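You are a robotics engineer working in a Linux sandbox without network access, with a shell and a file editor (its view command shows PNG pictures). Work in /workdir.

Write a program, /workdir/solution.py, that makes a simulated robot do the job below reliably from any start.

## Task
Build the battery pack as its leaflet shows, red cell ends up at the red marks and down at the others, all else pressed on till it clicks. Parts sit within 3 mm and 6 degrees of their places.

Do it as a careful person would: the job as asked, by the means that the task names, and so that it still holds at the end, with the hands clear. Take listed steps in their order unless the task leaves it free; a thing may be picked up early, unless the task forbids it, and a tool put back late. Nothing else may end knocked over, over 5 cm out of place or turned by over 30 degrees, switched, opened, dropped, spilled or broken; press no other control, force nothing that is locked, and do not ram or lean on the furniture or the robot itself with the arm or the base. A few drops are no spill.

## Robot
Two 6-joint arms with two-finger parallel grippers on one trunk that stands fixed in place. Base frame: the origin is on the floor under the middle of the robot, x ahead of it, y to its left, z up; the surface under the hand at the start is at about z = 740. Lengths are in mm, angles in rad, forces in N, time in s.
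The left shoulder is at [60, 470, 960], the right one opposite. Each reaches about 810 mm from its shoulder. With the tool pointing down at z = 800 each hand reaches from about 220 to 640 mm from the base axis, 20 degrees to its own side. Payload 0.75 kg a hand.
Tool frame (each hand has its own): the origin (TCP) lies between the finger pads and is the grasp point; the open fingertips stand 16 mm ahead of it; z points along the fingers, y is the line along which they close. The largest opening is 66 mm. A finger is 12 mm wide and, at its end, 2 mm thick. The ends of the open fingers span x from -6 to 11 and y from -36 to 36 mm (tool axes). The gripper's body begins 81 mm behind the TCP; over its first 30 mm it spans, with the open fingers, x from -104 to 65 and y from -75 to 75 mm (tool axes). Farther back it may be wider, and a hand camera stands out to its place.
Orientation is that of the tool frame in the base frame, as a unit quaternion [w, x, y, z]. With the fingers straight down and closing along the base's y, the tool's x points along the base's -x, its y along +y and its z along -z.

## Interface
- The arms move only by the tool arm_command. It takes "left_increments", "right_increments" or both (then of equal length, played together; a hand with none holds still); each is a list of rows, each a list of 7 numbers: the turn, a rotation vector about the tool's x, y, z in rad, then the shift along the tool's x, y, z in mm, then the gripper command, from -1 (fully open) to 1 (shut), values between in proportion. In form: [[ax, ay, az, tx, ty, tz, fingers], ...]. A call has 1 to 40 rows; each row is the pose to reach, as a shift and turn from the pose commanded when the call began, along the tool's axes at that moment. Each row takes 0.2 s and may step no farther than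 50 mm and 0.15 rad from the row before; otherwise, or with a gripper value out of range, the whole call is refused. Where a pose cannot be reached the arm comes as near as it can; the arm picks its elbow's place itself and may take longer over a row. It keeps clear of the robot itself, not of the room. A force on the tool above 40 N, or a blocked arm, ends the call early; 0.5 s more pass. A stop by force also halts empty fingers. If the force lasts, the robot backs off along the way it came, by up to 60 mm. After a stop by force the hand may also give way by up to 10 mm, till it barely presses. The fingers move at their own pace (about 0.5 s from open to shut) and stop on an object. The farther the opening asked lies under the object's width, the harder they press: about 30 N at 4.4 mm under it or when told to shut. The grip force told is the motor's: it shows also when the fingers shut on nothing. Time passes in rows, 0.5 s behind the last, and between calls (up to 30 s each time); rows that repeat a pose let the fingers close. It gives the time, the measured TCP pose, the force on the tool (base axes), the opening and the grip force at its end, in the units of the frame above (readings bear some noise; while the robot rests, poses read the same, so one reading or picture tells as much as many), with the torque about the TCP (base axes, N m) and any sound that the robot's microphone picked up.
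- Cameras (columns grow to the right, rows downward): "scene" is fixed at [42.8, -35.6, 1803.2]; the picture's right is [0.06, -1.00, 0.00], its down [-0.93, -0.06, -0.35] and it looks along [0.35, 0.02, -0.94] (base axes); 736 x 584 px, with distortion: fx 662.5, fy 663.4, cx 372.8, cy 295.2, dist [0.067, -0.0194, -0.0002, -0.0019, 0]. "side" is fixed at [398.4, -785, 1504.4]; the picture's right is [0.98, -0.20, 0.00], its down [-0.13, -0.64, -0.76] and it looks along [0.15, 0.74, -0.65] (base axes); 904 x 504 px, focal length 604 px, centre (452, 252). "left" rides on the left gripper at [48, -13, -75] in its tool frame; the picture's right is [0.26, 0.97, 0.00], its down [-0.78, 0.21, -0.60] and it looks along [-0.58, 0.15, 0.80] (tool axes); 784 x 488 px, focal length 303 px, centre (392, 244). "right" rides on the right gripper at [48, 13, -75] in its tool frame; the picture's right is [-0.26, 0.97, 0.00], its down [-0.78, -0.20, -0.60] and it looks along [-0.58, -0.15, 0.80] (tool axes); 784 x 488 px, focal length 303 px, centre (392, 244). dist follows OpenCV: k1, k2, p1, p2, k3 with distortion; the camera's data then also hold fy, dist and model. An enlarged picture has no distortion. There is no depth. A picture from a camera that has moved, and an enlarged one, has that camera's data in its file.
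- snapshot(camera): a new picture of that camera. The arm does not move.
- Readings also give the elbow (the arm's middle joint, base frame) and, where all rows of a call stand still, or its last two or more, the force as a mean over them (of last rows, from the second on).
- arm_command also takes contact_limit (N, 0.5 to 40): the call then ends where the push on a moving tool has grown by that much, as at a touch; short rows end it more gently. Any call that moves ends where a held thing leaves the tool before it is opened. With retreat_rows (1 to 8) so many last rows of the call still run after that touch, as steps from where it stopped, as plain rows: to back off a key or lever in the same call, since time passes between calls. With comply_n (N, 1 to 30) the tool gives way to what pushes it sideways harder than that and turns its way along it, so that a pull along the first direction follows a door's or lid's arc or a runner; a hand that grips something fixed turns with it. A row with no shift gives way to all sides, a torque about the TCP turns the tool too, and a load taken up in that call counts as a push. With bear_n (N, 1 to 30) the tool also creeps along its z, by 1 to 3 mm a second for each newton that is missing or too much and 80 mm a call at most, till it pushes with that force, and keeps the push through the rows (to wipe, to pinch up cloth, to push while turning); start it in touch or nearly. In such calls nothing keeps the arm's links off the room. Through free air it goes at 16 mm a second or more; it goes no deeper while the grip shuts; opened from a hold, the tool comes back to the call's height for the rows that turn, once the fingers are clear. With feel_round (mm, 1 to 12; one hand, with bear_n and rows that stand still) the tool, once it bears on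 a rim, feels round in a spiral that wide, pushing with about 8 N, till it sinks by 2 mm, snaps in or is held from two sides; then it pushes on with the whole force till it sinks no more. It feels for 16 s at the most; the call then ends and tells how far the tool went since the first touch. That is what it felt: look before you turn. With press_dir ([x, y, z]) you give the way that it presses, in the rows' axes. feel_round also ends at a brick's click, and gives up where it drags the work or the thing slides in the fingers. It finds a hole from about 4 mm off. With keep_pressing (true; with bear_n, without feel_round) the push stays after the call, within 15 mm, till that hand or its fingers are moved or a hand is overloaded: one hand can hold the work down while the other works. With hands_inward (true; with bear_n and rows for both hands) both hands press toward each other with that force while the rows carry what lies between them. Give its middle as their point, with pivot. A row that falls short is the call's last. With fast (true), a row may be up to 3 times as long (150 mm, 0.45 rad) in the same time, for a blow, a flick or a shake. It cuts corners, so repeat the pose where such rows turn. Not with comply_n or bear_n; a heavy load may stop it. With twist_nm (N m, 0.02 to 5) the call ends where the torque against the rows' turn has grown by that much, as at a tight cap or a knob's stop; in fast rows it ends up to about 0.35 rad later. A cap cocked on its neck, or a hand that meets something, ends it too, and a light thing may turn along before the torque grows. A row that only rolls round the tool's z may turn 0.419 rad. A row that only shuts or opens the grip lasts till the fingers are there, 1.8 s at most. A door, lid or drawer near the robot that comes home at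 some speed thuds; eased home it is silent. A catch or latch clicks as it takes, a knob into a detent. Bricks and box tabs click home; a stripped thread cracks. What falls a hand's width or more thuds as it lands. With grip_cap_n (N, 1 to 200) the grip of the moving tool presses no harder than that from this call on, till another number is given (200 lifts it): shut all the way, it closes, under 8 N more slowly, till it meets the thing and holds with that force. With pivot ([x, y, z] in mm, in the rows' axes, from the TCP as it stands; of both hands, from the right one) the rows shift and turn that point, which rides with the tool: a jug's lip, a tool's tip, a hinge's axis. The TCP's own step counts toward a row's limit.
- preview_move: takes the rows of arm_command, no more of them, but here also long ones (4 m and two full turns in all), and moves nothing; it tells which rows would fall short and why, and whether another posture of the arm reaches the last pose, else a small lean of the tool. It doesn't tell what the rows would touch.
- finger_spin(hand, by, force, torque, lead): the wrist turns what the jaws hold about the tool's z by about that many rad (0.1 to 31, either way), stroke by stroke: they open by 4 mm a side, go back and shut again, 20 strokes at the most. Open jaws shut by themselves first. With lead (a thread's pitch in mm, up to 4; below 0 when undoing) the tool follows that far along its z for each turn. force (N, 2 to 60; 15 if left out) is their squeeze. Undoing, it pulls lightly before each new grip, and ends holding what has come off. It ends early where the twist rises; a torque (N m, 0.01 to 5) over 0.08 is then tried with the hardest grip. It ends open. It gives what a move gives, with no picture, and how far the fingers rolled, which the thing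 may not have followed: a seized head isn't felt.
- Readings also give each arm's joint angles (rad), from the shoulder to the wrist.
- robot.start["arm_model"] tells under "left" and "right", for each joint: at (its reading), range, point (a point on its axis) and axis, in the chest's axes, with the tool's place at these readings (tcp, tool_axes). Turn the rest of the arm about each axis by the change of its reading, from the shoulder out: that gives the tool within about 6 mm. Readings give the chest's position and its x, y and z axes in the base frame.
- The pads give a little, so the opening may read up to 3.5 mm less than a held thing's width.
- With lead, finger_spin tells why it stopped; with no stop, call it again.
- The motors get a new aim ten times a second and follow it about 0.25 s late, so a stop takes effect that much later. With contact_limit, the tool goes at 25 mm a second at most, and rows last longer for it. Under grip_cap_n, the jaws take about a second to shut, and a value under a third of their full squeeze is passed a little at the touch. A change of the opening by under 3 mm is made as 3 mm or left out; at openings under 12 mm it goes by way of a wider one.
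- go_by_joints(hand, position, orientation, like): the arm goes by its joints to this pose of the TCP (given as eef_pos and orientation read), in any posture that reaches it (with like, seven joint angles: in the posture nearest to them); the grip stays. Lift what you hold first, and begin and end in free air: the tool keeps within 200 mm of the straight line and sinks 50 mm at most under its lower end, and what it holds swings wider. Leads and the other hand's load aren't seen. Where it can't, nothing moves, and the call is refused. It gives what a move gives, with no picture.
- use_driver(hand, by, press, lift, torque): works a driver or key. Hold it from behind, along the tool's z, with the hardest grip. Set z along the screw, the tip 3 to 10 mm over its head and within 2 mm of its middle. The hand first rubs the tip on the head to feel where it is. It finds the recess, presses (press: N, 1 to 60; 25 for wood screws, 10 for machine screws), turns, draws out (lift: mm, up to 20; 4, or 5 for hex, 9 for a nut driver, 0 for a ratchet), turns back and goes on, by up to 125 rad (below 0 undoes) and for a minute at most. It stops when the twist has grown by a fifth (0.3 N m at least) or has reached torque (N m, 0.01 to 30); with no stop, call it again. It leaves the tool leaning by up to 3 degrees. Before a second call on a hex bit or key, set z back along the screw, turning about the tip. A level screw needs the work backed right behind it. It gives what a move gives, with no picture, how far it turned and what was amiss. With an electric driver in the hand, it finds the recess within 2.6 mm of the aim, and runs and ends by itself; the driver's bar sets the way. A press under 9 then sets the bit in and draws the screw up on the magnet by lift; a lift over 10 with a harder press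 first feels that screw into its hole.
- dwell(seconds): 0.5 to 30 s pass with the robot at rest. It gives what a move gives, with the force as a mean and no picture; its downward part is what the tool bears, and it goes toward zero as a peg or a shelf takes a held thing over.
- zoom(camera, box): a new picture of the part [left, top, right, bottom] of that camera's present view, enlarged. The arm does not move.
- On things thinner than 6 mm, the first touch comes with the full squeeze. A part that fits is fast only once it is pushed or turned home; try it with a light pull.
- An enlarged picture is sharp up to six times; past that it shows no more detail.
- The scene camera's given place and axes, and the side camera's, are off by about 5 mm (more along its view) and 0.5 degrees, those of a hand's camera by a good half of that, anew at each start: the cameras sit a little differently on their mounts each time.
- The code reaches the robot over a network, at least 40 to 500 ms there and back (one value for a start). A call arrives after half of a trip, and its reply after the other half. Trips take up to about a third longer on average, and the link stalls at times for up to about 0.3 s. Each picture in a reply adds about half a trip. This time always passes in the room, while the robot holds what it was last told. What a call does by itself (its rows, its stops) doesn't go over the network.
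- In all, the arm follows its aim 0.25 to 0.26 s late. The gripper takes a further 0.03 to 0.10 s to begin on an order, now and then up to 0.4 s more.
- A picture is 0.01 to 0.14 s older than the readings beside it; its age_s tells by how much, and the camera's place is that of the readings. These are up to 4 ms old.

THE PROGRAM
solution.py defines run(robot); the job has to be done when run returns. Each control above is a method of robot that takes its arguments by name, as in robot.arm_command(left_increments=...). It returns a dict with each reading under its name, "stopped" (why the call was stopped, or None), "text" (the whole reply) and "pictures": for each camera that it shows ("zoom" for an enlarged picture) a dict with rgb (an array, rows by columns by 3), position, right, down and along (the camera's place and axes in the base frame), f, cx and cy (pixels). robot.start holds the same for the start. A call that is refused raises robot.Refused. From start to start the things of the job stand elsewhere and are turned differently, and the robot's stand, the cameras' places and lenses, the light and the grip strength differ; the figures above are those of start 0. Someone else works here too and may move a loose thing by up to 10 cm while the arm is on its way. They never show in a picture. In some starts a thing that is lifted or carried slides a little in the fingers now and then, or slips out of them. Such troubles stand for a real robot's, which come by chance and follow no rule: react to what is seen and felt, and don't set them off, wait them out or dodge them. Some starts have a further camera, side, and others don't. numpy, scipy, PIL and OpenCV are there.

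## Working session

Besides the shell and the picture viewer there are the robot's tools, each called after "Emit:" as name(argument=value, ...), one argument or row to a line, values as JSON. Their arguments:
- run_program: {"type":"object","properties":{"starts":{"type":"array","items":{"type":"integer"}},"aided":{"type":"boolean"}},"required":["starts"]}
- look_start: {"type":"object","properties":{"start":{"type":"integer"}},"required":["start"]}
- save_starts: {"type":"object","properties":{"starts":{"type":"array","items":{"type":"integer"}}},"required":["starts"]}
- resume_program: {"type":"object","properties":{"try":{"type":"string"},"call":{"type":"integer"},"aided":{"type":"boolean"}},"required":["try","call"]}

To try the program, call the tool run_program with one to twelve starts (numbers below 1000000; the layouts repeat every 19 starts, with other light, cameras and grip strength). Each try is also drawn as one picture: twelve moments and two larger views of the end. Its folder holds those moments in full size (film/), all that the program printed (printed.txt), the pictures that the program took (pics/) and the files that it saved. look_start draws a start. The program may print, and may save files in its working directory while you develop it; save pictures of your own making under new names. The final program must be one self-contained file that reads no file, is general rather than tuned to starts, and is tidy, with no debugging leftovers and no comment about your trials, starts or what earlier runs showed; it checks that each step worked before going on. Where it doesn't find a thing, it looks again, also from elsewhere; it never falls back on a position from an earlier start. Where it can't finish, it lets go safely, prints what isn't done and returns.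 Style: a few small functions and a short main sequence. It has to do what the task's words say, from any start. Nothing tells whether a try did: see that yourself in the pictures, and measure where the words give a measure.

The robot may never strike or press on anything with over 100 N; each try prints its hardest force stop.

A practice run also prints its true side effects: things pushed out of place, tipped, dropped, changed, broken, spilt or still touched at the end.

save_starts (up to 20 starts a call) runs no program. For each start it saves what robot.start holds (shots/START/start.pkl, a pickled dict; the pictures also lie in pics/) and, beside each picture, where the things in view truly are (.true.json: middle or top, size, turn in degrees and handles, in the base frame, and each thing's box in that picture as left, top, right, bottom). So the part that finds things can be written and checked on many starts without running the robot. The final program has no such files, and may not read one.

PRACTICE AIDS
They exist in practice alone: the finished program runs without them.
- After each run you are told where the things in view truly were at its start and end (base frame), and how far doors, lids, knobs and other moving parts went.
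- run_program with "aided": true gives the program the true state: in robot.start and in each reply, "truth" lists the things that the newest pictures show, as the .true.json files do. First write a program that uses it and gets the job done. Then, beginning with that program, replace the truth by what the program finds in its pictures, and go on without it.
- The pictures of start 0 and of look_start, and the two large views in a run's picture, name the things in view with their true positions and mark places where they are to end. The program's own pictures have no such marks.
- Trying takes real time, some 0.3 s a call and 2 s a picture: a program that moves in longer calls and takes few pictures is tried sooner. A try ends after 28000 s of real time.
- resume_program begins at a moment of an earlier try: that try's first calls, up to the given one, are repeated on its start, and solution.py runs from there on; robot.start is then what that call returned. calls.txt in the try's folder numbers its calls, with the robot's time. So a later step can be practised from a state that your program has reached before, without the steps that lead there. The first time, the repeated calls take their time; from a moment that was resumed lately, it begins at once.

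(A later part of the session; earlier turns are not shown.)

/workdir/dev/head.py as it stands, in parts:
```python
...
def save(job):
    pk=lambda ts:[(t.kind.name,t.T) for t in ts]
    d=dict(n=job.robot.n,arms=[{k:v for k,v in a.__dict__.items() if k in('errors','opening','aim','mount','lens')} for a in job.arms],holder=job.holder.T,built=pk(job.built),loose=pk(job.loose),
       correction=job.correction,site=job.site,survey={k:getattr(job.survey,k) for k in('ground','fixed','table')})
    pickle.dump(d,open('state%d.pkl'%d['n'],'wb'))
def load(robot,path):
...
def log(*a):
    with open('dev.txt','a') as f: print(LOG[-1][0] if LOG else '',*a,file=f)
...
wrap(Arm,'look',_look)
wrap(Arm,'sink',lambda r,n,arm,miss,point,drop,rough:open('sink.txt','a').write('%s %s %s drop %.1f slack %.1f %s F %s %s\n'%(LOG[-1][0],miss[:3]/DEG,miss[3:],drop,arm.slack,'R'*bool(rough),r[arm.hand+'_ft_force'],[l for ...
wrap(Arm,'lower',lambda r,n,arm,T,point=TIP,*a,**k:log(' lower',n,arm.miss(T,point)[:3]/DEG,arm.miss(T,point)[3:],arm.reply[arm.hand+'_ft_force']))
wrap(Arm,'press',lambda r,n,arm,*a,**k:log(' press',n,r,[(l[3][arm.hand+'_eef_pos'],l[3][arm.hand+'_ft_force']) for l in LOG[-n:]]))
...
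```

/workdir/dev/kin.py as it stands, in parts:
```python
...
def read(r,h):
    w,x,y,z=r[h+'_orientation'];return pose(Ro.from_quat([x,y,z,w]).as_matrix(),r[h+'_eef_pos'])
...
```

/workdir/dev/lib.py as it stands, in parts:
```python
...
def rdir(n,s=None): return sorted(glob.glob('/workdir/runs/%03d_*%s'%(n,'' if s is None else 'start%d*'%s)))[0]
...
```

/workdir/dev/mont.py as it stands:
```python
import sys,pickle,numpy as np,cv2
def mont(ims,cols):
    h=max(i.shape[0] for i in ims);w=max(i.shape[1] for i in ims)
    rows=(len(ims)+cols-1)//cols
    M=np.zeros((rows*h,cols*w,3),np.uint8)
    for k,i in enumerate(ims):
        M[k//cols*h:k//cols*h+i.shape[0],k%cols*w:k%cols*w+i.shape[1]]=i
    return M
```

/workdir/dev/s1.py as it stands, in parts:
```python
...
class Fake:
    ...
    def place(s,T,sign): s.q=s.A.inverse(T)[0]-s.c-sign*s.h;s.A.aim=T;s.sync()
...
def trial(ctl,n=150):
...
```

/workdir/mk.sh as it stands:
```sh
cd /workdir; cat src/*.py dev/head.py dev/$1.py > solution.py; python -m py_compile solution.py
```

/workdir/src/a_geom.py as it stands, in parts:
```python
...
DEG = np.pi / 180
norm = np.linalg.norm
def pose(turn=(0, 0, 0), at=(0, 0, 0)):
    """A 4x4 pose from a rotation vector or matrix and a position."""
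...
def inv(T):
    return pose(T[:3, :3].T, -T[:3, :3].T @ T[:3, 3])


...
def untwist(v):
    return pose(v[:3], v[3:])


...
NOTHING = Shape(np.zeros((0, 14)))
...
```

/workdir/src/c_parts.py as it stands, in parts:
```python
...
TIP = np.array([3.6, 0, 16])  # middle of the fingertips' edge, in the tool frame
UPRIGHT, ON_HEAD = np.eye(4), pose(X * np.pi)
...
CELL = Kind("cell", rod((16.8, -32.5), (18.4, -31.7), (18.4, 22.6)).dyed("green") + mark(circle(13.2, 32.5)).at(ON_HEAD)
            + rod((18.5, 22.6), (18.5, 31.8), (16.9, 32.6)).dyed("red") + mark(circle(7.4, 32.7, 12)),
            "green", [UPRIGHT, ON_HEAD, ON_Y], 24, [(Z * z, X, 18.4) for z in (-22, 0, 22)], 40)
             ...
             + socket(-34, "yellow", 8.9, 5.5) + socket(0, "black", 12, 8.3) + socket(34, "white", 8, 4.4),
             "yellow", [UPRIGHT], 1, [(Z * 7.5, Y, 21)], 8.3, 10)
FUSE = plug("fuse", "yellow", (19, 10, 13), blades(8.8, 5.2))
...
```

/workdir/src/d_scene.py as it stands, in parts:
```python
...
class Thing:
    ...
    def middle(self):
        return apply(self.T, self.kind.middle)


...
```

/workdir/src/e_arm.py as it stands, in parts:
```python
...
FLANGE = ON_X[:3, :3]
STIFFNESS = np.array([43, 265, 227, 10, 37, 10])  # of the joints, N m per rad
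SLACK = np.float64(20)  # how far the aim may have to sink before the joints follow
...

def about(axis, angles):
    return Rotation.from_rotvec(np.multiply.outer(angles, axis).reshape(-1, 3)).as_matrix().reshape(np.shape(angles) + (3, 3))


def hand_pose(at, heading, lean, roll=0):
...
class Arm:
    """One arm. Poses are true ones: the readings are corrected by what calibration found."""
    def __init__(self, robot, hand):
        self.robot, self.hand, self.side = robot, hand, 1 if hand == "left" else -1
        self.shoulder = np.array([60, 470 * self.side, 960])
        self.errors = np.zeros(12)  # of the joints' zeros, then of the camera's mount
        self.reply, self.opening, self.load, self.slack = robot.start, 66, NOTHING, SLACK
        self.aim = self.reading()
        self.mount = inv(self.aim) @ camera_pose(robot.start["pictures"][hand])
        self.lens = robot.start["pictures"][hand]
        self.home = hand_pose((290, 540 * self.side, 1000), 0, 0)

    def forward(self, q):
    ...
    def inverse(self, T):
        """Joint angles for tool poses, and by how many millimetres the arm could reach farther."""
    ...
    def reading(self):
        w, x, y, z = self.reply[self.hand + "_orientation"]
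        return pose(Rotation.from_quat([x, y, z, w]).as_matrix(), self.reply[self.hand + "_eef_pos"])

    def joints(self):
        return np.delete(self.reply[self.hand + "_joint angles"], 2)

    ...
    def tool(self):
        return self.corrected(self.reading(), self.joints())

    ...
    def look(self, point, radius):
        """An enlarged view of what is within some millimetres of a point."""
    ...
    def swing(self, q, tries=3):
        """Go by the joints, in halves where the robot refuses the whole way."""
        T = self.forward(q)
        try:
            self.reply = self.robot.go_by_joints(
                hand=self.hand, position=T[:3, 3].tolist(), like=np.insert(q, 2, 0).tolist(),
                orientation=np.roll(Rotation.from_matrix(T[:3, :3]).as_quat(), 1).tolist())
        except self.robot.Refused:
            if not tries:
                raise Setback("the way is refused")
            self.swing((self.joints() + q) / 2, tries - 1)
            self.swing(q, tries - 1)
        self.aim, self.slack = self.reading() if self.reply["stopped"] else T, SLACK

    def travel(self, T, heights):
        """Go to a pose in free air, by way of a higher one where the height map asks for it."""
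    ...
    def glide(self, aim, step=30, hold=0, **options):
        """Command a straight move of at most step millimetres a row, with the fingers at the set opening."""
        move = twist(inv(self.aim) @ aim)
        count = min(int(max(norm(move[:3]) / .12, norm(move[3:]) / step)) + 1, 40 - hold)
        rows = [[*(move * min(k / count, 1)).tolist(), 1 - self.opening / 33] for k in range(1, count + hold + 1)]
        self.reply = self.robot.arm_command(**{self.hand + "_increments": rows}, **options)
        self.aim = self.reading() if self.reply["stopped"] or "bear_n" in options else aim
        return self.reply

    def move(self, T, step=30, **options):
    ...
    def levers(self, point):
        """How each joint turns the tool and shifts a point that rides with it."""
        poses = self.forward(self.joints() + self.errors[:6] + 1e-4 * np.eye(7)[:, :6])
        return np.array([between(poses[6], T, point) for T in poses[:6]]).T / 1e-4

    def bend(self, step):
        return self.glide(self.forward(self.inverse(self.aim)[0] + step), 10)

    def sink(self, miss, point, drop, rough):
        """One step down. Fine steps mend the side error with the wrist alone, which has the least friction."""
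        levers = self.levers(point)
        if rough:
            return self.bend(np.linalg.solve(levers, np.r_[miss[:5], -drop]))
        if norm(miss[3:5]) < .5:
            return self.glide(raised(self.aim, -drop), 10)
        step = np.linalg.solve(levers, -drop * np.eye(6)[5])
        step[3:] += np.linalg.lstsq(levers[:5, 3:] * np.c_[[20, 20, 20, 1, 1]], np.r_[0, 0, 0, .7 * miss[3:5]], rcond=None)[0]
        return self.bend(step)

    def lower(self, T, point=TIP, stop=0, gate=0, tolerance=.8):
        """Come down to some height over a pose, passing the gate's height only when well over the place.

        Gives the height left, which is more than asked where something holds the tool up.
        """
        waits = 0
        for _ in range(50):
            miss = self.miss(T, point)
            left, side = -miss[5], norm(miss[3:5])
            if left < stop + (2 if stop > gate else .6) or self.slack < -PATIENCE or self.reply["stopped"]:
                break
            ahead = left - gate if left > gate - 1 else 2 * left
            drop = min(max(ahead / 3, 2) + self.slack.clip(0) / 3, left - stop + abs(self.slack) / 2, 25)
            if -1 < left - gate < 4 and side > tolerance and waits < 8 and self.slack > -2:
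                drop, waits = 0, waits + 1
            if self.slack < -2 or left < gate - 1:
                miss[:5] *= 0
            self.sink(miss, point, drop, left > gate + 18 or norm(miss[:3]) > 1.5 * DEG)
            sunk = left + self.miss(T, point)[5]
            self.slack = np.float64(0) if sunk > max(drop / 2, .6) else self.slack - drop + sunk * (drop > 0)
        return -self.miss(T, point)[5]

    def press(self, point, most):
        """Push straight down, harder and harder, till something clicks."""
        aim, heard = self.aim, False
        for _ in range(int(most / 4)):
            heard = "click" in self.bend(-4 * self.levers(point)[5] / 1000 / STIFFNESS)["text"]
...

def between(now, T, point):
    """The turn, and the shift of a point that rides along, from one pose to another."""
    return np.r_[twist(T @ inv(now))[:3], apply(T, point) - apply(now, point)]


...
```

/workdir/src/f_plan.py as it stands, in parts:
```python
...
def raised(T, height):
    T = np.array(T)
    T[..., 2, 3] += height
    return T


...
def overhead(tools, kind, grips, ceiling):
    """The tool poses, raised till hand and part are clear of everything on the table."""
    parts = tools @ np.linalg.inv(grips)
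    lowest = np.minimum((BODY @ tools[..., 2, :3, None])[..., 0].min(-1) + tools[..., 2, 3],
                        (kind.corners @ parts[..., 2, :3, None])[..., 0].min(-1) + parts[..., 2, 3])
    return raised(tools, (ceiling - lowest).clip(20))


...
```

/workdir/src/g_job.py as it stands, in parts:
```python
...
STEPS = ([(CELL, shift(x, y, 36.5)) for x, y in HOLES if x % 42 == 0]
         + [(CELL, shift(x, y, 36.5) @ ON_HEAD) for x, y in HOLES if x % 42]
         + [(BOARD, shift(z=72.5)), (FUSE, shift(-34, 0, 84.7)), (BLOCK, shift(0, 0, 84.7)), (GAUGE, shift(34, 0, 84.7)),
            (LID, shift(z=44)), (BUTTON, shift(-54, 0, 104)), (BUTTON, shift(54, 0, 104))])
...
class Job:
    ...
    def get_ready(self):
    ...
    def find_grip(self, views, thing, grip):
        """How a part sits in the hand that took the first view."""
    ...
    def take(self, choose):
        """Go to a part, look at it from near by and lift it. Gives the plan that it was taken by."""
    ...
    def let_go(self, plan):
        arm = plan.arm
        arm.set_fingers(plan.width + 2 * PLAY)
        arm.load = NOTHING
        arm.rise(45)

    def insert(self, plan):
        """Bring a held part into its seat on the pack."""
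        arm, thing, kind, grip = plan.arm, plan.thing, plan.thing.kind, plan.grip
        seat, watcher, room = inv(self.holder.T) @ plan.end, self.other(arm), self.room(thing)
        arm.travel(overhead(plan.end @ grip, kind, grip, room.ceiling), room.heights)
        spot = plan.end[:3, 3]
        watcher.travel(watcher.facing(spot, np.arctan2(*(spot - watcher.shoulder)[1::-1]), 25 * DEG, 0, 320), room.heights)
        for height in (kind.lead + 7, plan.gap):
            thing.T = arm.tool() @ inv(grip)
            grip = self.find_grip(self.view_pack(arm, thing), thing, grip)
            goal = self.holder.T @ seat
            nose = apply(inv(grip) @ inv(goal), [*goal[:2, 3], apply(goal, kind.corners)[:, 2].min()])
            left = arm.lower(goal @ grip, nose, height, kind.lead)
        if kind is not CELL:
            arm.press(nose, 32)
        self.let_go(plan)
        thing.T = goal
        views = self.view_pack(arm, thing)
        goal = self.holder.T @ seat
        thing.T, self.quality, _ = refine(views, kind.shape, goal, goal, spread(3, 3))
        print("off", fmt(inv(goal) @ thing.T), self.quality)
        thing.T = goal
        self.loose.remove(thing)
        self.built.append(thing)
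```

```bash
cd /workdir; cat runs/021_start4/dev.txt | cut -c1-400; cat runs/021_start4/sink.txt | cut -c1-150
```

```text
 [('li', 545, -288, 782), ('bo', 467, -219, 769), ('ce', 457, 209, 784), ('ce', 555, 237, 784), ('ce', 518, 193, 784), ('ce', 556, 141, 784), ('ce', 495, 141, 784), ('ce', 395, 113, 784), ('ce', 555, 286, 784), ('ce', 494, 286, 784), ('ce', 555, 189, 784), ('ce', 556, 93, 783), ('te', 433, -54, 766), ('fu', 614, 27, 756), ('ga', 428, 20, 759), ('bu', 329, -10, 758), ('bu', 339, -310, 758)]
68 locate cell q0.72 [396.  111.8 782.7]
71  lower 2 [-0.   0.2 -0.3] [ -0.2  -1.  -28.7] [1.2, 2.4, 3.2]
78  lower 6 [-0.2 -0.4 -0.3] [ 1.  -0.3 -0.4] [-2.5, -4.7, 1.9]
79  fingers 0 17.1
81 plan True 6.9010814144554935
88 grip q0.70 moved [-0.4  0.9 -2.7] [-1.3 -2.1  0.5] holder [511.5 -28.8] -89.7 [24, 25]
91  lower 3 [-0.8  0.2  0.5] [ -1.8  -1.3 -54.6] [8.4, 6.7, -1.5]
93 grip q0.74 moved [ 0.2  0.  -0.5] [ 0.4 -0.1  0.2] holder [511.2 -28.6] -89.6 [29, 30]
93  lower 0 [-0.9  0.3  0.1] [ -2.5  -0.9 -54.3] [8.4, 6.7, -1.5]
94  fingers 26.4 27.0
102 locate board q0.82 [ 467.  -218.7  767.5]
105  lower 2 [0.  0.5 0.1] [ -2.6  -0.6 -28.4] [-1.9, -0.1, 2.4]
114  lower 8 [-0.3  0.2  0.2] [-0.2 -0.2 -0.4] [-0.3, 0.5, 5.0]
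115  fingers 0 20.5
117 plan True 5.809462225431144
121 grip q0.66 moved [-1.   0.2 -0.1] [ 1.1 -0.4 -1. ] holder [511.5 -28.3] -89.7 [57, 58]
122  lower 1 [ 0.8  1.1 -0.1] [ -0.7   0.  -14.3] [-0.1, -0.6, 2.7]
124 grip q0.66 moved [-0.1  0.1  0. ] [ 0.1 -0.   0. ] holder [511.6 -28.4] -89.7 [60, 61]
130  lower 6 [0.7 1.  0. ] [ 0.8 -0.5 -0.1] [1.8, 1.4, 4.1]
137  press 7 False [([511.7, -35.3, 842.8], [-3.6, -0.3, 8.9]), ([511.4, -35.7, 842.3], [3.9, 6.1, 12.4]), ([510.6, -36.1, 841.0], [-0.4, 3.3, 16.8]), ([510.4, -36.6, 840.6], [-0.5, 4.4, 22.5]), ([510.1, -36.9, 840.8], [-3.9, 2.8, 26.0]), ([509.6, -37.3, 841.0], [-3.7, 4.0, 30.1]), ([508.6, -37.3, 841.2], [-3.1, -2.0, 0.5])]
138  fingers 29 28.9
70 [ 1.1 -0.7 -0. ] [  3.1   4.2 -61.6] drop 25.0 slack 20.0 R F [1.0, 2.4, 1.9] 
71 [-0.7  0.1 -0.1] [  0.2  -2.5 -43. ] drop 14.3 slack 0.0 R F [1.2, 2.4, 3.2] 
73 [ 0.   0.2 -0.6] [ -0.2  -1.3 -28.1] drop 9.4 slack 0.0 R F [1.8, 2.8, 3.4] 
74 [ 0.1 -0.2  0.3] [ -0.4   1.2 -19.1] drop 6.4 slack 0.0 R F [1.6, 2.3, 3.4] 
75 [-0.  -0.1  0.1] [ -0.6   0.6 -10.9] drop 3.6 slack 0.0  F [-1.8, -3.3, 3.0] 
76 [0.4 0.  0.2] [-0.8  2.1 -6. ] drop 2.0 slack 0.0  F [-1.1, -1.9, 2.9] 
77 [-0.2 -0.  -0.1] [-0.5 -0.6 -5. ] drop 2.0 slack 0.0  F [0.2, 0.4, 3.0] 
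78 [-0.3 -0.  -0.3] [ 0.  -0.8 -3.6] drop 2.0 slack 0.0  F [-2.5, -4.7, 1.9] 
89 [ 2.  -2.5 -3.2] [  6.6   6.3 -70. ] drop 16.7 slack 20.0 R F [13.1, 10.2, -3.7] 
90 [ 0.3 -0.3  0.5] [ -0.9   3.1 -54.2] drop 4.7 slack 0.0  F [11.0, 8.9, -3.9] 
91 [-0. -0.  0.] [ -0.    0.  -53.7] drop 4.6 slack -4.2  F [8.4, 6.7, -1.5] 
104 [ 0.7 -1.  -0.5] [  6.9   2.3 -56.2] drop 25.0 slack 20.0 R F [-3.3, -0.7, 3.0] 
105 [0.1 0.1 0.5] [ -1.8  -0.6 -33. ] drop 5.0 slack 0.0 R F [-1.9, -0.1, 2.4] 
107 [ 0.3  1.  -0. ] [ -2.4  -0.6 -28.2] drop 9.4 slack 0.0 R F [-1.7, -1.5, 2.1] 
108 [-0.3 -0.  -0.1] [ -0.7   1.2 -18.9] drop 6.3 slack 0.0 R F [1.3, -0.1, 3.7] 
109 [-0.   0.   0.3] [ -1.3   1.  -13.8] drop 4.6 slack 0.0  F [-0.8, 0.2, 2.7] 
110 [-0.2 -0.2  0.4] [-0.4  0.  -8.9] drop 3.0 slack 0.0  F [0.7, -0.1, 3.2] 
111 [-0.3 -0.4  0.2] [ 0.8 -0.3 -6. ] drop 2.0 slack 0.0  F [-1.0, -1.0, 4.2] 
112 [-0.2 -0.5  0.1] [ 1.5 -0.1 -3.4] drop 0.0 slack 0.0  F [1.2, -0.6, 3.0] 
113 [-0.2 -0.   0.4] [-0.9  0.4 -3.1] drop 2.0 slack 0.0  F [1.6, -0.5, 3.6] 
114 [-0.4  0.1  0.4] [-1.  -0.3 -2.6] drop 2.0 slack -1.5  F [-0.3, 0.5, 5.0] 
122 [ 1.1  0.2 -0.4] [  4.2   1.6 -20.1] drop 10.6 slack 20.0  F [-0.1, -0.6, 2.7] 
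125 [ 0.8  1.2 -0. ] [ -0.7  -0.1 -14.3] drop 2.0 slack 0.0  F [2.5, 2.3, 3.6] 
126 [0.7 1.1 0.2] [ -1.   -0.7 -12.5] drop 2.0 slack 0.0  F [1.9, 1.9, 2.7] 
127 [0.7 1.1 0.2] [ -0.2  -0.  -11. ] drop 2.0 slack 0.0  F [2.6, 0.9, 2.2] 
128 [0.8 1.2 0.1] [ -0.7  -0.1 -10.4] drop 2.0 slack -1.4  F [2.2, 1.1, 2.8] 
129 [0. 0. 0.] [ 0.   0.  -6.3] drop 4.2 slack 0.0  F [2.4, 1.4, 4.1] 
130 [0. 0. 0.] [-0.  0. -4.] drop 2.7 slack 0.0  F [1.8, 1.4, 4.1] 
```

View /workdir/runs/021_start4/film.png

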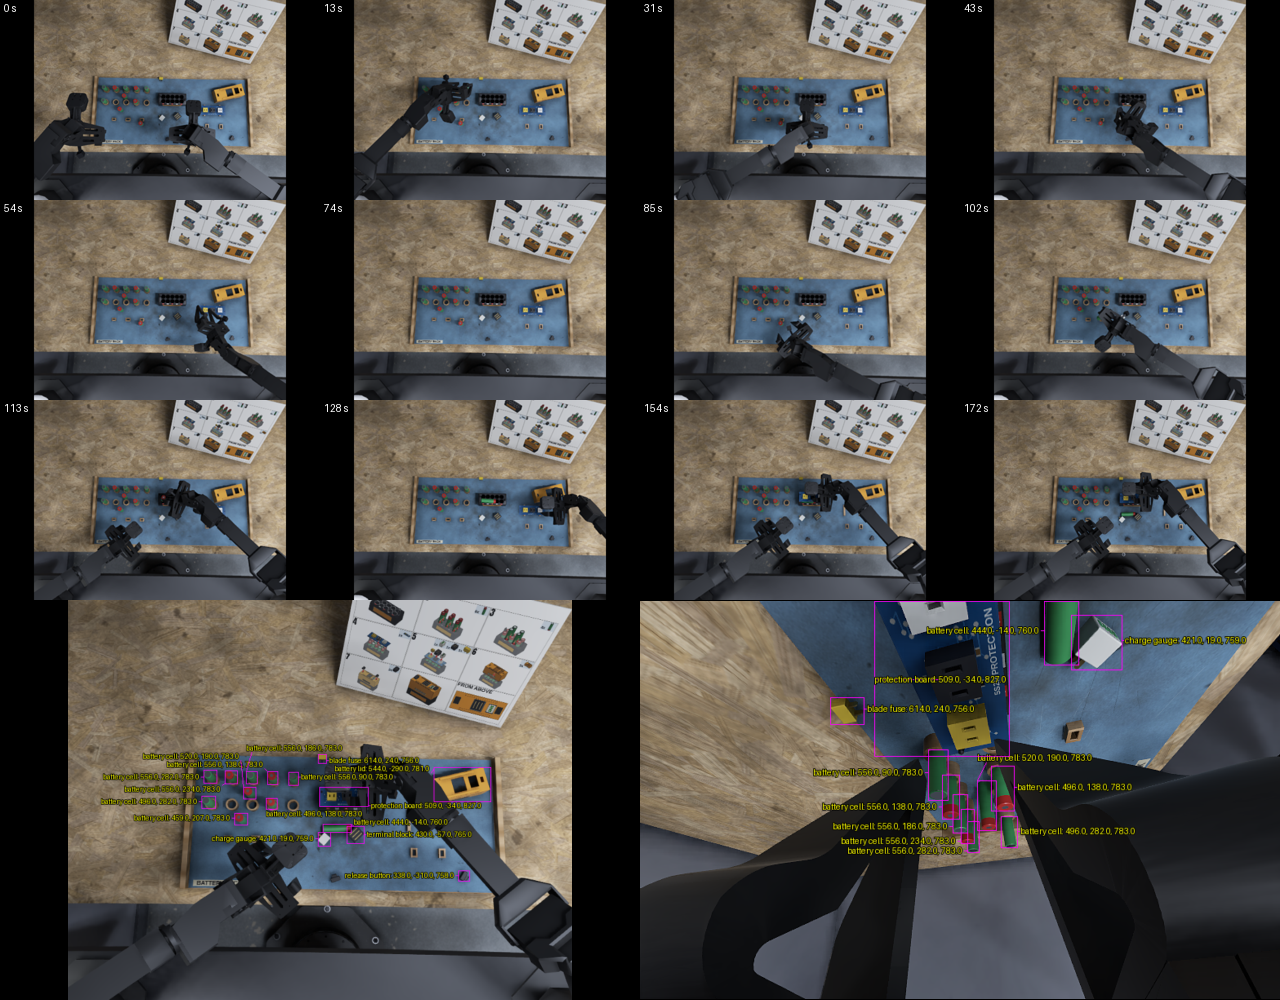

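```bash
cd /workdir/dev; python g.py 21 80 96 | cut -c1-220; python g.py 21 120 140 | cut -c1-220; python - <<'E'
import pickle
L=pickle.load(open('/workdir/runs/021_start4/log.pkl','rb'))
for l in L:
    if l[0] in (133,137): print(l[3]['text'][:900],'\n--')
import re
print([ (l[0],x) for l in L for x in l[3]['text'].split('\n') if re.search('sound|click|thud|micro',x)])
E
```

```text
80 ar r 97.2 at [ 393.4   99.1  810.6] dc [ 0  0  0  0  0  0] dq [ 0  0  0  0  0  0] lag [  0 -30  -6  -2  -1   1] F [ 2  6 -2] w 17.1  R
81 ar r 99.6 at [ 393.1  100.4  900.4] dc [   0 -122 -125   98  234 -126] dq [   1 -111 -109   97  224 -125] lag [  0 -42 -23  -2   7   1] F [ 0  1 -6] w 17.1  
81 refused go_by_joints  it found no way there; nothing moved
82 go r 101.7 at [ 420.6   72.7  898.8] dc [ -99  -21   37  196   12 1239] dq [ -98  -20   18  192   24 1239] lag [ -2 -43  -2   2  -5   3] F [11 18 -2] w 17.1  
83 go r 103.5 at [ 448.2   49.8  932.5] dc [ -99  -63   14  194   19 1240] dq [-100  -58    2  199   30 1231] lag [ -1 -47   6  -2 -13  10] F [12 16 -1] w 17.1  
83 refused go_by_joints  it found no way there; nothing moved
84 go r 105.6 at [ 471.0   22.2  892.6] dc [ -99   61   11  196   25 1235] dq [ -99   55   24  190   12 1236] lag [ -1 -43  -4   3   0   8] F [13 13 -2] w 17.1  
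85 go r 107.5 at [497.1  -2.9 888.0] dc [-100   13   17  193   12 1245] dq [-101   13   18  196   10 1242] lag [ -1 -41  -4   3  -1  12] F [14 12 -2] w 17.1  
86 go l 109.7 at [ 331.8  134.6  889.1] dc [ 0  0  0  0  0  0] dq [ 0  0  0  0  0  0] lag [  3  -6  -9  -7 -13   5] F [-4  5  2] w 66.1  
87 zoom right 
88 zoom left 
89 ar r 112.3 at [502.1  -1.7 871.7] dc [  12   -8   90   19 -153   -6] dq [   9   -5   82   13 -144    7] lag [  2 -44   4   6  -9  -1] F [13 10 -4] w 17.1  R
90 ar r 113.2 at [ 501.8    0.1  871.1] dc [  0   6   5  21 -12 -18] dq [  1   0   9  21 -16 -17] lag [  2 -38  -1   6  -3  -1] F [11  9 -4] w 17.1  R
91 ar r 114.1 at [ 502.5    1.6  871.9] dc [ 0  6  5  7 -9 -9] dq [ 2  1 -1  2 -8 -3] lag [  0 -32   4   7  -4  -5] F [ 8  7 -2] w 17.1  
92 zoom right 
93 zoom left 
94 ar r 117.9 at [ 501.9    1.4  871.8] dc [ 0  0  0  0  0  0] dq [ 0 -1  2  3  2 -2] lag [  0 -30   4   7  -7  -5] F [-5 -3  1] w 27.0  
95 ar r 118.8 at [ 501.6    1.5  871.9] dc [  0   0 -10  -7   7   5] dq [ 0  0  1  1  0 -3] lag [  0 -30  -6  -1   0   3] F [ 6  5 -2] w 27.0  R
96 ar r 120.3 at [ 500.4    1.0  905.8] dc [  0 -47 -69 -60 101  82] dq [  1 -38 -52 -55  93  79] lag [  0 -42 -20  -5   5   5] F [ 1  0 -5] w 27.0  
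120 zoom right 
121 zoom left 
122 ar r 151.3 at [513.5 -35.6 857.6] dc [ 0  0  0  0  0  0] dq [ 0  0  0  0  0  0] lag [ -2 -10   1   8 -10  -2] F [ 0 -1  3] w 20.5  R
123 zoom right 
124 zoom left 
125 ar r 154.0 at [513.9 -35.1 855.8] dc [ 0  2  2  2 -2 -3] dq [ 0  3  1  4 -6  0] lag [ -2 -10  -2   5  -1  -2] F [ 2  2  4] w 20.5  R
126 ar r 154.9 at [513.1 -35.7 854.3] dc [ 0  2  2  0  0 -2] dq [ 0 -2  8  1 -4 -3] lag [-2 -7 -6  6  1 -2] F [ 2  2  3] w 20.5  R
127 ar r 155.8 at [513.5 -35.6 853.7] dc [ 0  2  2  1 -4 -3] dq [ 0  1  0 -1 -3 -2] lag [-2 -5 -3  7 -2 -2] F [ 3  1  2] w 20.5  
128 ar r 156.7 at [512.8 -36.4 849.6] dc [ 0  2  2  2 -2 -3] dq [  0   1  12   2 -10  -3] lag [ -2  -5 -11   7   5   0] F [ 2  1  3] w 20.5  R
129 ar r 157.6 at [512.9 -35.9 847.3] dc [ 0  5  5  3 -8 -5] dq [ 0  2  5  4 -9 -8] lag [ -2  -3 -11   4   6   1] F [ 2  1  4] w 20.5  
130 ar r 158.5 at [512.2 -35.2 843.4] dc [ 0  3  3  2 -5 -3] dq [ 1  9 -3  4  0 -2] lag [-4 -6 -8  3  4  1] F [ 2  1  4] w 20.5  
131 ar r 159.6 at [511.7 -35.3 842.8] dc [  0   9   6 -32   5   0] dq [  3   0   0 -11   1   6] lag [ -5   3  -2 -16   7  -8] F [-4  0  9] w 20.5  R
132 ar r 160.7 at [511.4 -35.7 842.3] dc [  0   9   6 -31   5   0] dq [  4  -1  -2 -18   1   3] lag [-11  13   8 -30  10  -9] F [  4   6  12] w 20.5  R
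133 ar r 161.8 at [510.6 -36.1 841.0] dc [  0   9   6 -30   5   0] dq [  6  -1   0 -23   0   5] lag [-16  22  17 -35  13 -15] F [  0   3  17] w 20.5  R
134 ar r 162.9 at [510.4 -36.6 840.6] dc [  0   9   6 -28   5   0] dq [  5  -2   1 -23  -1  10] lag [-21  34  24 -42  19 -25] F [  0   4  22] w 20.9  R
135 ar r 164.1 at [510.1 -36.9 840.8] dc [  0   9   6 -27   5   0] dq [  5   0  -4 -20   5  12] lag [-26  44  32 -48  21 -39] F [-4  3 26] w 20.9  R
136 ar r 165.1 at [509.6 -37.3 841.0] dc [  0   9   6 -25   5   0] dq [  4   1  -6 -19   8  13] lag [-30  53  42 -56  20 -49] F [-4  4 30] w 20.9  R
137 ar r 166.4 at [508.6 -37.3 841.2] dc [ 32 -57 -40  51 -17  56] dq [ 3 -2  1 -6  2  6] lag [ 2 -2  2  1  0  0] F [-3 -2  0] w 20.9 stopped in row 2 (right hand): the force on the tool passed its limit at 42 N (the rea
138 ar r 168.3 at [509.5 -38.0 842.1] dc [ 0  0  0  0  0  0] dq [-2 -2  1  1 -1  1] lag [ 3 -2  3 -1 -2  0] F [-4 -2  0] w 28.9  
139 ar r 169.4 at [511.0 -36.7 847.7] dc [ -3 -28  -9   1   2   0] dq [ -1  -7  -2   5  -3 -10] lag [  0 -21  -6  -1   5   8] F [10  7 -4] w 28.9  R
140 ar r 170.9 at [511.1 -36.7 889.2] dc [  0 -37 -82 -22 110  49] dq [ -1 -36 -72 -17 105  47] lag [  0 -21 -16  -8  11  14] F [ 0  1 -6] w 28.9  
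t: 161.8
left_eef_pos: [348.3, 95.3, 925.2]
left_orientation: [0.198, 0.396, 0.893, -0.083]
left_ft_force: [-1.6, 1.8, 1.8]
left_moment: [0.13, 0.06, -0.01]
left_width: 66.1
left_gripper_force: 0.1
left_joint angles: [0.937, 0.211, 0.0, 1.822, -0.082, 0.681, 0.154]
left_elbow: [132.0, 371.9, 1240.9]
right_eef_pos: [510.6, -36.1, 841.0]
right_orientation: [-0.176, 0.698, -0.673, -0.169]
right_ft_force: [-0.4, 3.3, 16.8]
right_moment: [0.27, 0.24, -0.11]
right_width: 20.5
right_gripper_force: 22.8
right_joint angles: [0.646, 0.918, 0.0, 0.916, 0.45, 1.042, -1.141]
right_elbow: [279.1, -305.2, 1095.0]
right joints allow a turn about the tool's z of: [4.189, -1.745]
chest position: [-0.1, 0.3, 960.2]
chest axes: [[1.0, 0.0, 0.0002], [0.0, 1.0, -0.0002], [-0.0002, 0.0002, 1.0]]
heard: snap 
--
t: 166.4
left_eef_pos: [347.9, 95.3, 925.1]
left_orientation: [0.197, 0.395, 0.893, -0.083]
left_ft_force: [-2.3, 3.7, -1.5]
left_moment: [-0.15, -0.19, -0.03]
left_width: 66.1
left_gripper_force: 0.0
left_joint angles: [0.937, 0.213, 0.0, 1.822, -0.082, 0.681, 0.154]
left_elbow: [132.0, 371.9, 1240.9]
right_eef_pos: [508.6, -37.3, 841.2]
right_orientation: [-0.165, 0.705, -0.674, -0.145]
right_ft_force: [-3.1, -2.0, 0.5]
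right_moment: [-0.06, -0.08, -0.05]
right_width: 20.9
right_gripper_force: 22.7
right_joint angles: [0.661, 0.913, 0.0, 0.909, 0.384, 1.054, -1.1]
right_elbow: [275.9, -302.0, 1095.9]
right joints allow a turn about the tool's z of: [4.014, -1.92]
chest position: [0.1, 0.1, 960.2]
chest axes: [[1.0, 0.0, 0.0], [0.0, 1.0, 0.0], [0.0, 0.0, 1.0]]
stops so far: 1, the hardest at 42 N
stopped in row 2 (right hand): the force on the tool passed its limit at 42 N (the readings 
--
[]
```

```bash
cd /workdir/dev; cat > k1.py <<'E'
from lib import *
st=pickle.load(open('/workdir/shots/0/start.pkl','rb'))
def rows(d):
    L=pickle.load(open(d+'/log.pkl','rb'));arms={h:Arm(types.SimpleNamespace(start=st),h) for h in('left','right')};ok={h:False for h in arms}
    for n,name,k,r,m in L:
        hs=[]
        if 'left_width' in r:
            for x in arms.values(): x.reply=r
        if name=='go_by_joints':
            w,x,y,z=k['orientation'];A=arms[k['hand']];A.aim=pose(Rotation.from_quat([x,y,z,w]).as_matrix(),k['position']);hs=[k['hand']];ok[k['hand']]=True
        if name=='arm_command':
            for h,A in arms.items():
                if h+'_increments' in k:
                    A.aim=A.aim@untwist(np.array(k[h+'_increments'][-1][:6]));hs.append(h)
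                    if r['stopped'] or 'bear_n' in k: A.aim=A.reading();ok[h]=False
        for h in hs:
            if not ok[h]: continue
            A=arms[h];q=A.inverse(A.reading())[0];lag=A.inverse(A.aim)[0]-q;J=A.levers(np.zeros(3))
            tau=-(J[:3].T@r[h+'_moment']+J[3:].T@r[h+'_ft_force']/1000)
            yield n,h,q,lag,tau,np.array(r[h+'_ft_force']),A.reading()
if __name__=='__main__':
  R=list(rows(rdir(21)))
  for n,h,q,lag,tau,F,T in R:
    if 129<=n<=136: print(n,lag*1000,tau)
  for run in (16,21):
    R=list(rows(rdir(run)));lag=np.array([r[3] for r in R]);tau=np.array([r[4] for r in R])
    print([np.polyfit(lag[:,i],tau[:,i],1).round(2).tolist() for i in range(6)])
    last={}
    for n,h,q,lag,tau,F,T in R:
        if h in last and q[1]-last[h][1]>.004: print(n,h[0],T[:3,3].round(),'lag',(lag*1000).round(),'Fz',F[2],'tau1 %.1f'%tau[1])
        last[h]=q
E
python k1.py | cut -c1-130 | awk 'NR<12 || NR%2==0' | head -70
```

```text
129 [ -1.92   0.44 -14.07   4.97   7.92   0.75] [ 0.3   2.72  1.98 -0.31  0.53  0.04]
130 [-2.53 -4.79 -8.24  2.67  2.72 -0.36] [ 0.03  2.59  1.77 -0.37  0.34  0.01]
131 [ -5.52   4.9   -1.6  -17.78   6.96  -6.76] [-1.44  5.04  2.18 -1.21 -0.47 -0.13]
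132 [ -9.5   14.92   6.2  -30.99  10.46 -10.  ] [-1.03  8.37  5.87 -1.81  1.53 -0.18]
133 [-15.39  24.93  12.58 -37.9   15.07 -15.28] [-1.55 10.61  6.22 -2.07  0.89 -0.21]
134 [-20.78  36.61  18.12 -43.14  21.64 -25.63] [-1.94 14.29  8.42 -2.79  1.34 -0.37]
135 [-25.38  46.46  28.61 -50.2   22.29 -37.07] [-2.48 16.17  8.85 -3.19  1.01 -0.54]
136 [-29.66  55.21  41.24 -56.91  19.34 -49.98] [-2.86 18.8  10.48 -3.56  1.37 -0.62]
[[94.98, 0.04], [46.58, 0.7], [203.3, 2.13], [9.15, 0.05], [44.72, 0.17], [-1.4, 0.01]]
77 r [451.  17. 880.] lag [ -2.  -8. -14.   2.  -4.  -4.] Fz 1.5 tau1 0.1
78 r [451.  18. 852.] lag [-3. -5. -2. -4. -9. -1.] Fz 3.2 tau1 1.8
79 r [452.  20. 847.] lag [ -3.  -5.  -8. -11.  -3.   8.] Fz 2.5 tau1 1.6
83 r [455.  20. 829.] lag [ -1.  -8. -10.  -1.  -4.   1.] Fz 1.8 tau1 0.1
85 r [454.  20. 819.] lag [ -0. -10.  -6.  -4.  -7.  -2.] Fz 1.9 tau1 0.1
92 l [331. 135. 893.] lag [  3.  -3. -15.  -3.  -8.   4.] Fz 0.4 tau1 -0.4
130 l [548. 243. 880.] lag [ -2.  -4. -22.   2.   4.   7.] Fz 1.8 tau1 0.1
132 l [551. 243. 842.] lag [ -3.  -5. -16.   2.  -2.   6.] Fz 2.0 tau1 0.2
139 l [555. 242. 836.] lag [ -2.  -1. -13.  -2.   5.   4.] Fz 2.2 tau1 1.0
141 l [555. 242. 827.] lag [ -1.  -6. -11.   5.  -6.   2.] Fz 2.6 tau1 0.7
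143 l [556. 243. 822.] lag [ -1.  -4. -13.   5.   5.  -3.] Fz 2.6 tau1 0.7
145 l [554. 242. 816.] lag [ -0.  -5. -12.   4.   0.   1.] Fz 2.1 tau1 0.4
150 r [ 354. -112.  892.] lag [  2.  -4. -11.  -5.  -9.   3.] Fz 1.6 tau1 0.1
184 l [519.  17. 899.] lag [  2.  -6. -12.   3.   1.  -4.] Fz -0.3 tau1 -0.7
186 l [519.  15. 886.] lag [  2.  -8. -11.   1.  -8.   2.] Fz 1.0 tau1 0.1
188 l [522.  15. 877.] lag [  3.  -6. -10.  -0.   4.   3.] Fz 1.9 tau1 1.1
193 l [519.  14. 844.] lag [  3.  -8. -12.  -5.  -2.   6.] Fz -0.3 tau1 -1.4
[[99.92, 0.1], [173.01, 3.58], [208.21, 2.1], [50.91, -0.18], [13.03, 0.34], [10.78, 0.0]]
70 r [394. 102. 852.] lag [-2. -3. -9. -5. -0.  1.] Fz 1.9 tau1 1.3
73 r [394.  98. 829.] lag [-1. -4. -5. -7. -4.  4.] Fz 3.4 tau1 2.5
75 r [395.  97. 816.] lag [ 0. -7. -8.  7. -7. -8.] Fz 3.0 tau1 1.3
78 r [393.  99. 811.] lag [ 1. -7. -8. -8.  1.  5.] Fz 1.9 tau1 0.6
85 r [497.  -3. 888.] lag [  0. -40.  -6.   1.   0.  11.] Fz -2.4 tau1 -0.4
104 r [ 470. -223.  816.] lag [ -4.  -4.  -6.  11.  -3. -11.] Fz 3.0 tau1 0.8
107 r [ 469. -224.  802.] lag [ 1. -7.  0.  6. -3.  0.] Fz 2.1 tau1 0.8
109 r [ 469. -223.  792.] lag [ 2. -6.  1.  6.  0. -7.] Fz 2.7 tau1 1.2
111 r [ 467. -223.  786.] lag [ 2. -7. -0.  5. -8. -4.] Fz 4.2 tau1 1.5
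119 l [347.  97. 925.] lag [  1.  -4. -13.  -2.  -9.   4.] Fz 0.2 tau1 -0.4
130 r [512. -35. 843.] lag [-3. -5. -8.  3.  3. -0.] Fz 4.1 tau1 2.6
```

```bash
cd /workdir; python - <<'E'
s=open('src/e_arm.py').read()
a=s.index('    def bend(self');b=s.index('def between(')
new='''    def bend(self, step):
        return self.glide(self.forward(self.inverse(self.aim)[0] + step), 10)

    def sink(self, miss, point, drop, rough):
        """One step down. Fine steps mend the side error with the wrist alone, which has the least friction."""
        levers = self.levers(point)
        step = np.linalg.solve(levers, np.r_[miss[:5] * rough, -drop])
        slack = self.joints()[1] - self.inverse(self.aim)[0][1] - SAG
        if not rough and norm(miss[3:5]) > .5:
            step[3:] += np.linalg.lstsq(levers[:5, 3:] * np.c_[[20, 20, 20, 1, 1]], np.r_[0, 0, 0, .7 * miss[3:5]], rcond=None)[0]
        elif not rough and slack < .003:
            return self.glide(raised(self.aim, -drop), 10)
        step[1] += max(slack, 0)
        return self.bend(step)

    def lower(self, T, point=TIP, stop=0, gate=0, tolerance=.8):
        """Come down to some height over a pose, passing the gate's height only when well over the place.

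        Gives the height left, which is more than asked where something holds the tool up.
        """
        waits = lost = 0
        for _ in range(50):
            miss = self.miss(T, point)
            left, side = -miss[5], norm(miss[3:5])
            if left < stop + (2 if stop > gate else .6) or lost > PATIENCE or self.reply["stopped"]:
                break
            ahead = left - gate if left > gate - 2 else 2 * left
            drop = min(max(ahead / 3, 2), left - stop + lost / 2, 20)
            if left < gate - 2 or lost > 4 and left < gate + 4:
                miss[:5] = 0
            elif left < gate + 4 and side > tolerance and waits < 8:
                drop, waits = 0, waits + 1
            self.sink(miss, point, drop, left > gate + 18 or norm(miss[:3]) > 1.5 * DEG)
            sunk = left + self.miss(T, point)[5]
            lost = max(lost + drop - sunk, 0) / (1 + (sunk > 1))
        return -self.miss(T, point)[5]

    def press(self, point, most=28):
        """Push straight down, harder and harder, till something snaps."""
        pushed = np.zeros(6)
        for _ in range(most // 4):
            if "snap" in self.heard or self.reply["stopped"]:
                break
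            step = -4 * self.levers(point)[5] / 1000 / STIFFNESS
            self.bend(step)
            pushed += step
        if pushed.any() and not self.reply["stopped"]:
            self.bend(-pushed)
        return "snap" in self.heard

    def rise(self, height):
        """Go straight up: the shoulder's friction is taken up first, so that the tool does not stray."""
        self.glide(self.forward(self.joints() - [0, .035, .008, 0, 0, 0]), 12)
        self.glide(raised(self.aim, height), 12)


'''
s=s[:a]+new+s[b:]
a=s.index('STIFFNESS = ');b=s.index('\n\n\ndef about')
s=s[:a]+'''STIFFNESS = np.array([100, 265, 200, 50, 45, 12])  # of the joints, N m per rad
SAG = .011  # how far the shoulder hangs under its aim, at most, on the way down
PATIENCE = 8  # how far the aim sinks without the tool before that counts as held up'''+s[b:]
s=s.replace("self.reply, self.opening, self.load, self.slack = robot.start, 66, NOTHING, SLACK",'self.reply, self.opening, self.load, self.heard = robot.start, 66, NOTHING, ""')
s=s.replace("""        self.aim, self.slack = self.reading() if self.reply["stopped"] else T, SLACK
""","""        self.aim = self.reading() if self.reply["stopped"] else T
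""")
s=s.replace("""        self.aim = self.reading() if self.reply["stopped"] or "bear_n" in options else aim
""","""        self.aim = self.reading() if self.reply["stopped"] or "bear_n" in options else aim
        self.heard += self.reply["text"].partition("heard:")[2]
""")
open('src/e_arm.py','w').write(s)
s=open('src/g_job.py').read()
s=s.replace('72.5','70').replace('84.7','82.2')
s=s.replace("            arm.press(nose, 32)","            arm.press(nose)")
s=s.replace("        for height in (kind.lead + 7, plan.gap):","        arm.heard = \"\"\n        for height in (kind.lead + 7, plan.gap):")
s=s.replace('''    def insert(self, plan):''','''    def lay_down(self, plan):
        """Put a held part on a free place."""
        arm, thing, room = plan.arm, plan.thing, self.room(plan.thing)
        arm.travel(overhead(plan.end @ plan.grip, thing.kind, plan.grip, room.ceiling), room.heights)
        thing.T = arm.tool() @ inv(plan.grip)
        grip = self.find_grip([arm.look(thing.middle(), norm(thing.kind.size) / 2 + 15)], thing, plan.grip)
        arm.lower(raised(plan.end @ grip, -2), gate=2, tolerance=3)
        self.let_go(plan)
        thing.T = plan.end

    def insert(self, plan):''')
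open('src/g_job.py','w').write(s)
s=open('src/c_parts.py').read()
s=s.replace('"yellow", [UPRIGHT], 1, [(Z * 7.5, Y, 21)], 8.3, 10)','"yellow", [UPRIGHT], 1, [(Z * 7.5, Y, 21)], 10.8, 10)')
open('src/c_parts.py','w').write(s)
s=open('dev/head.py').read()
s=s.replace("drop %.1f slack %.1f %s F %s %s","drop %.1f %s F %s %s").replace("drop,arm.slack,","drop,").replace("[l for l in r['text'].split('\\n') if 'click' in l or 'thud' in l] or ''","r['text'].partition('heard:')[2][:30].strip()")
s=s.replace("'opening','aim','mount','lens')","'opening','aim','mount','lens')")
open('dev/head.py','w').write(s)
E
cat > dev/x15.py <<'E'
def dev_main(robot):
    job=Job(robot);job.get_ready();save(job)
    log([(t.kind.name[:2],*t.middle().round().astype(int).tolist()) for t in job.loose])
    for kind,seat in STEPS[:1]+STEPS[10:]:
      for k in range(3):
        plan=job.take(lambda:job.plan([t for t in job.loose if t.kind is kind and (kind is not CELL or t.T[2,2]*seat[2,2]>-.5)],job.holder.T@seat))
        log('plan',plan.final,plan.score)
        if plan.final: job.insert(plan)
        else: job.lay_down(plan)
        save(job)
        if plan.final: break
E
bash mk.sh x15; cd dev; python p7.py 22 26 27 31 35 37 2>&1 | tail -6; cd ..; python - <<'E'
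import sys;sys.path.insert(0,'dev')
from s1 import *
def ctl(A,T,P): A.lower(T,P)
trial(ctl)
E
```

```text
3: boR4.0(428,-160) fuL3.6(358,56) gaL2.1(361,58) buL3.9(380,56) (4s)
7: ceL3.9(356,32) fuL3.7(356,34) gaL4.5(409,-16) buR3.9(404,-171) (5s)
8: fuR2.9(418,-269) buR3.9(404,-75) (3s)
12: buR3.9(355,79) (3s)
16: liR5.0(524,-256) (3s)
18: gaL4.2(368,61) (3s)
ctl side med/90% 0.70 1.39  z 0.49 1.79  turn 0.39 0.72  calls 8.0 9
```

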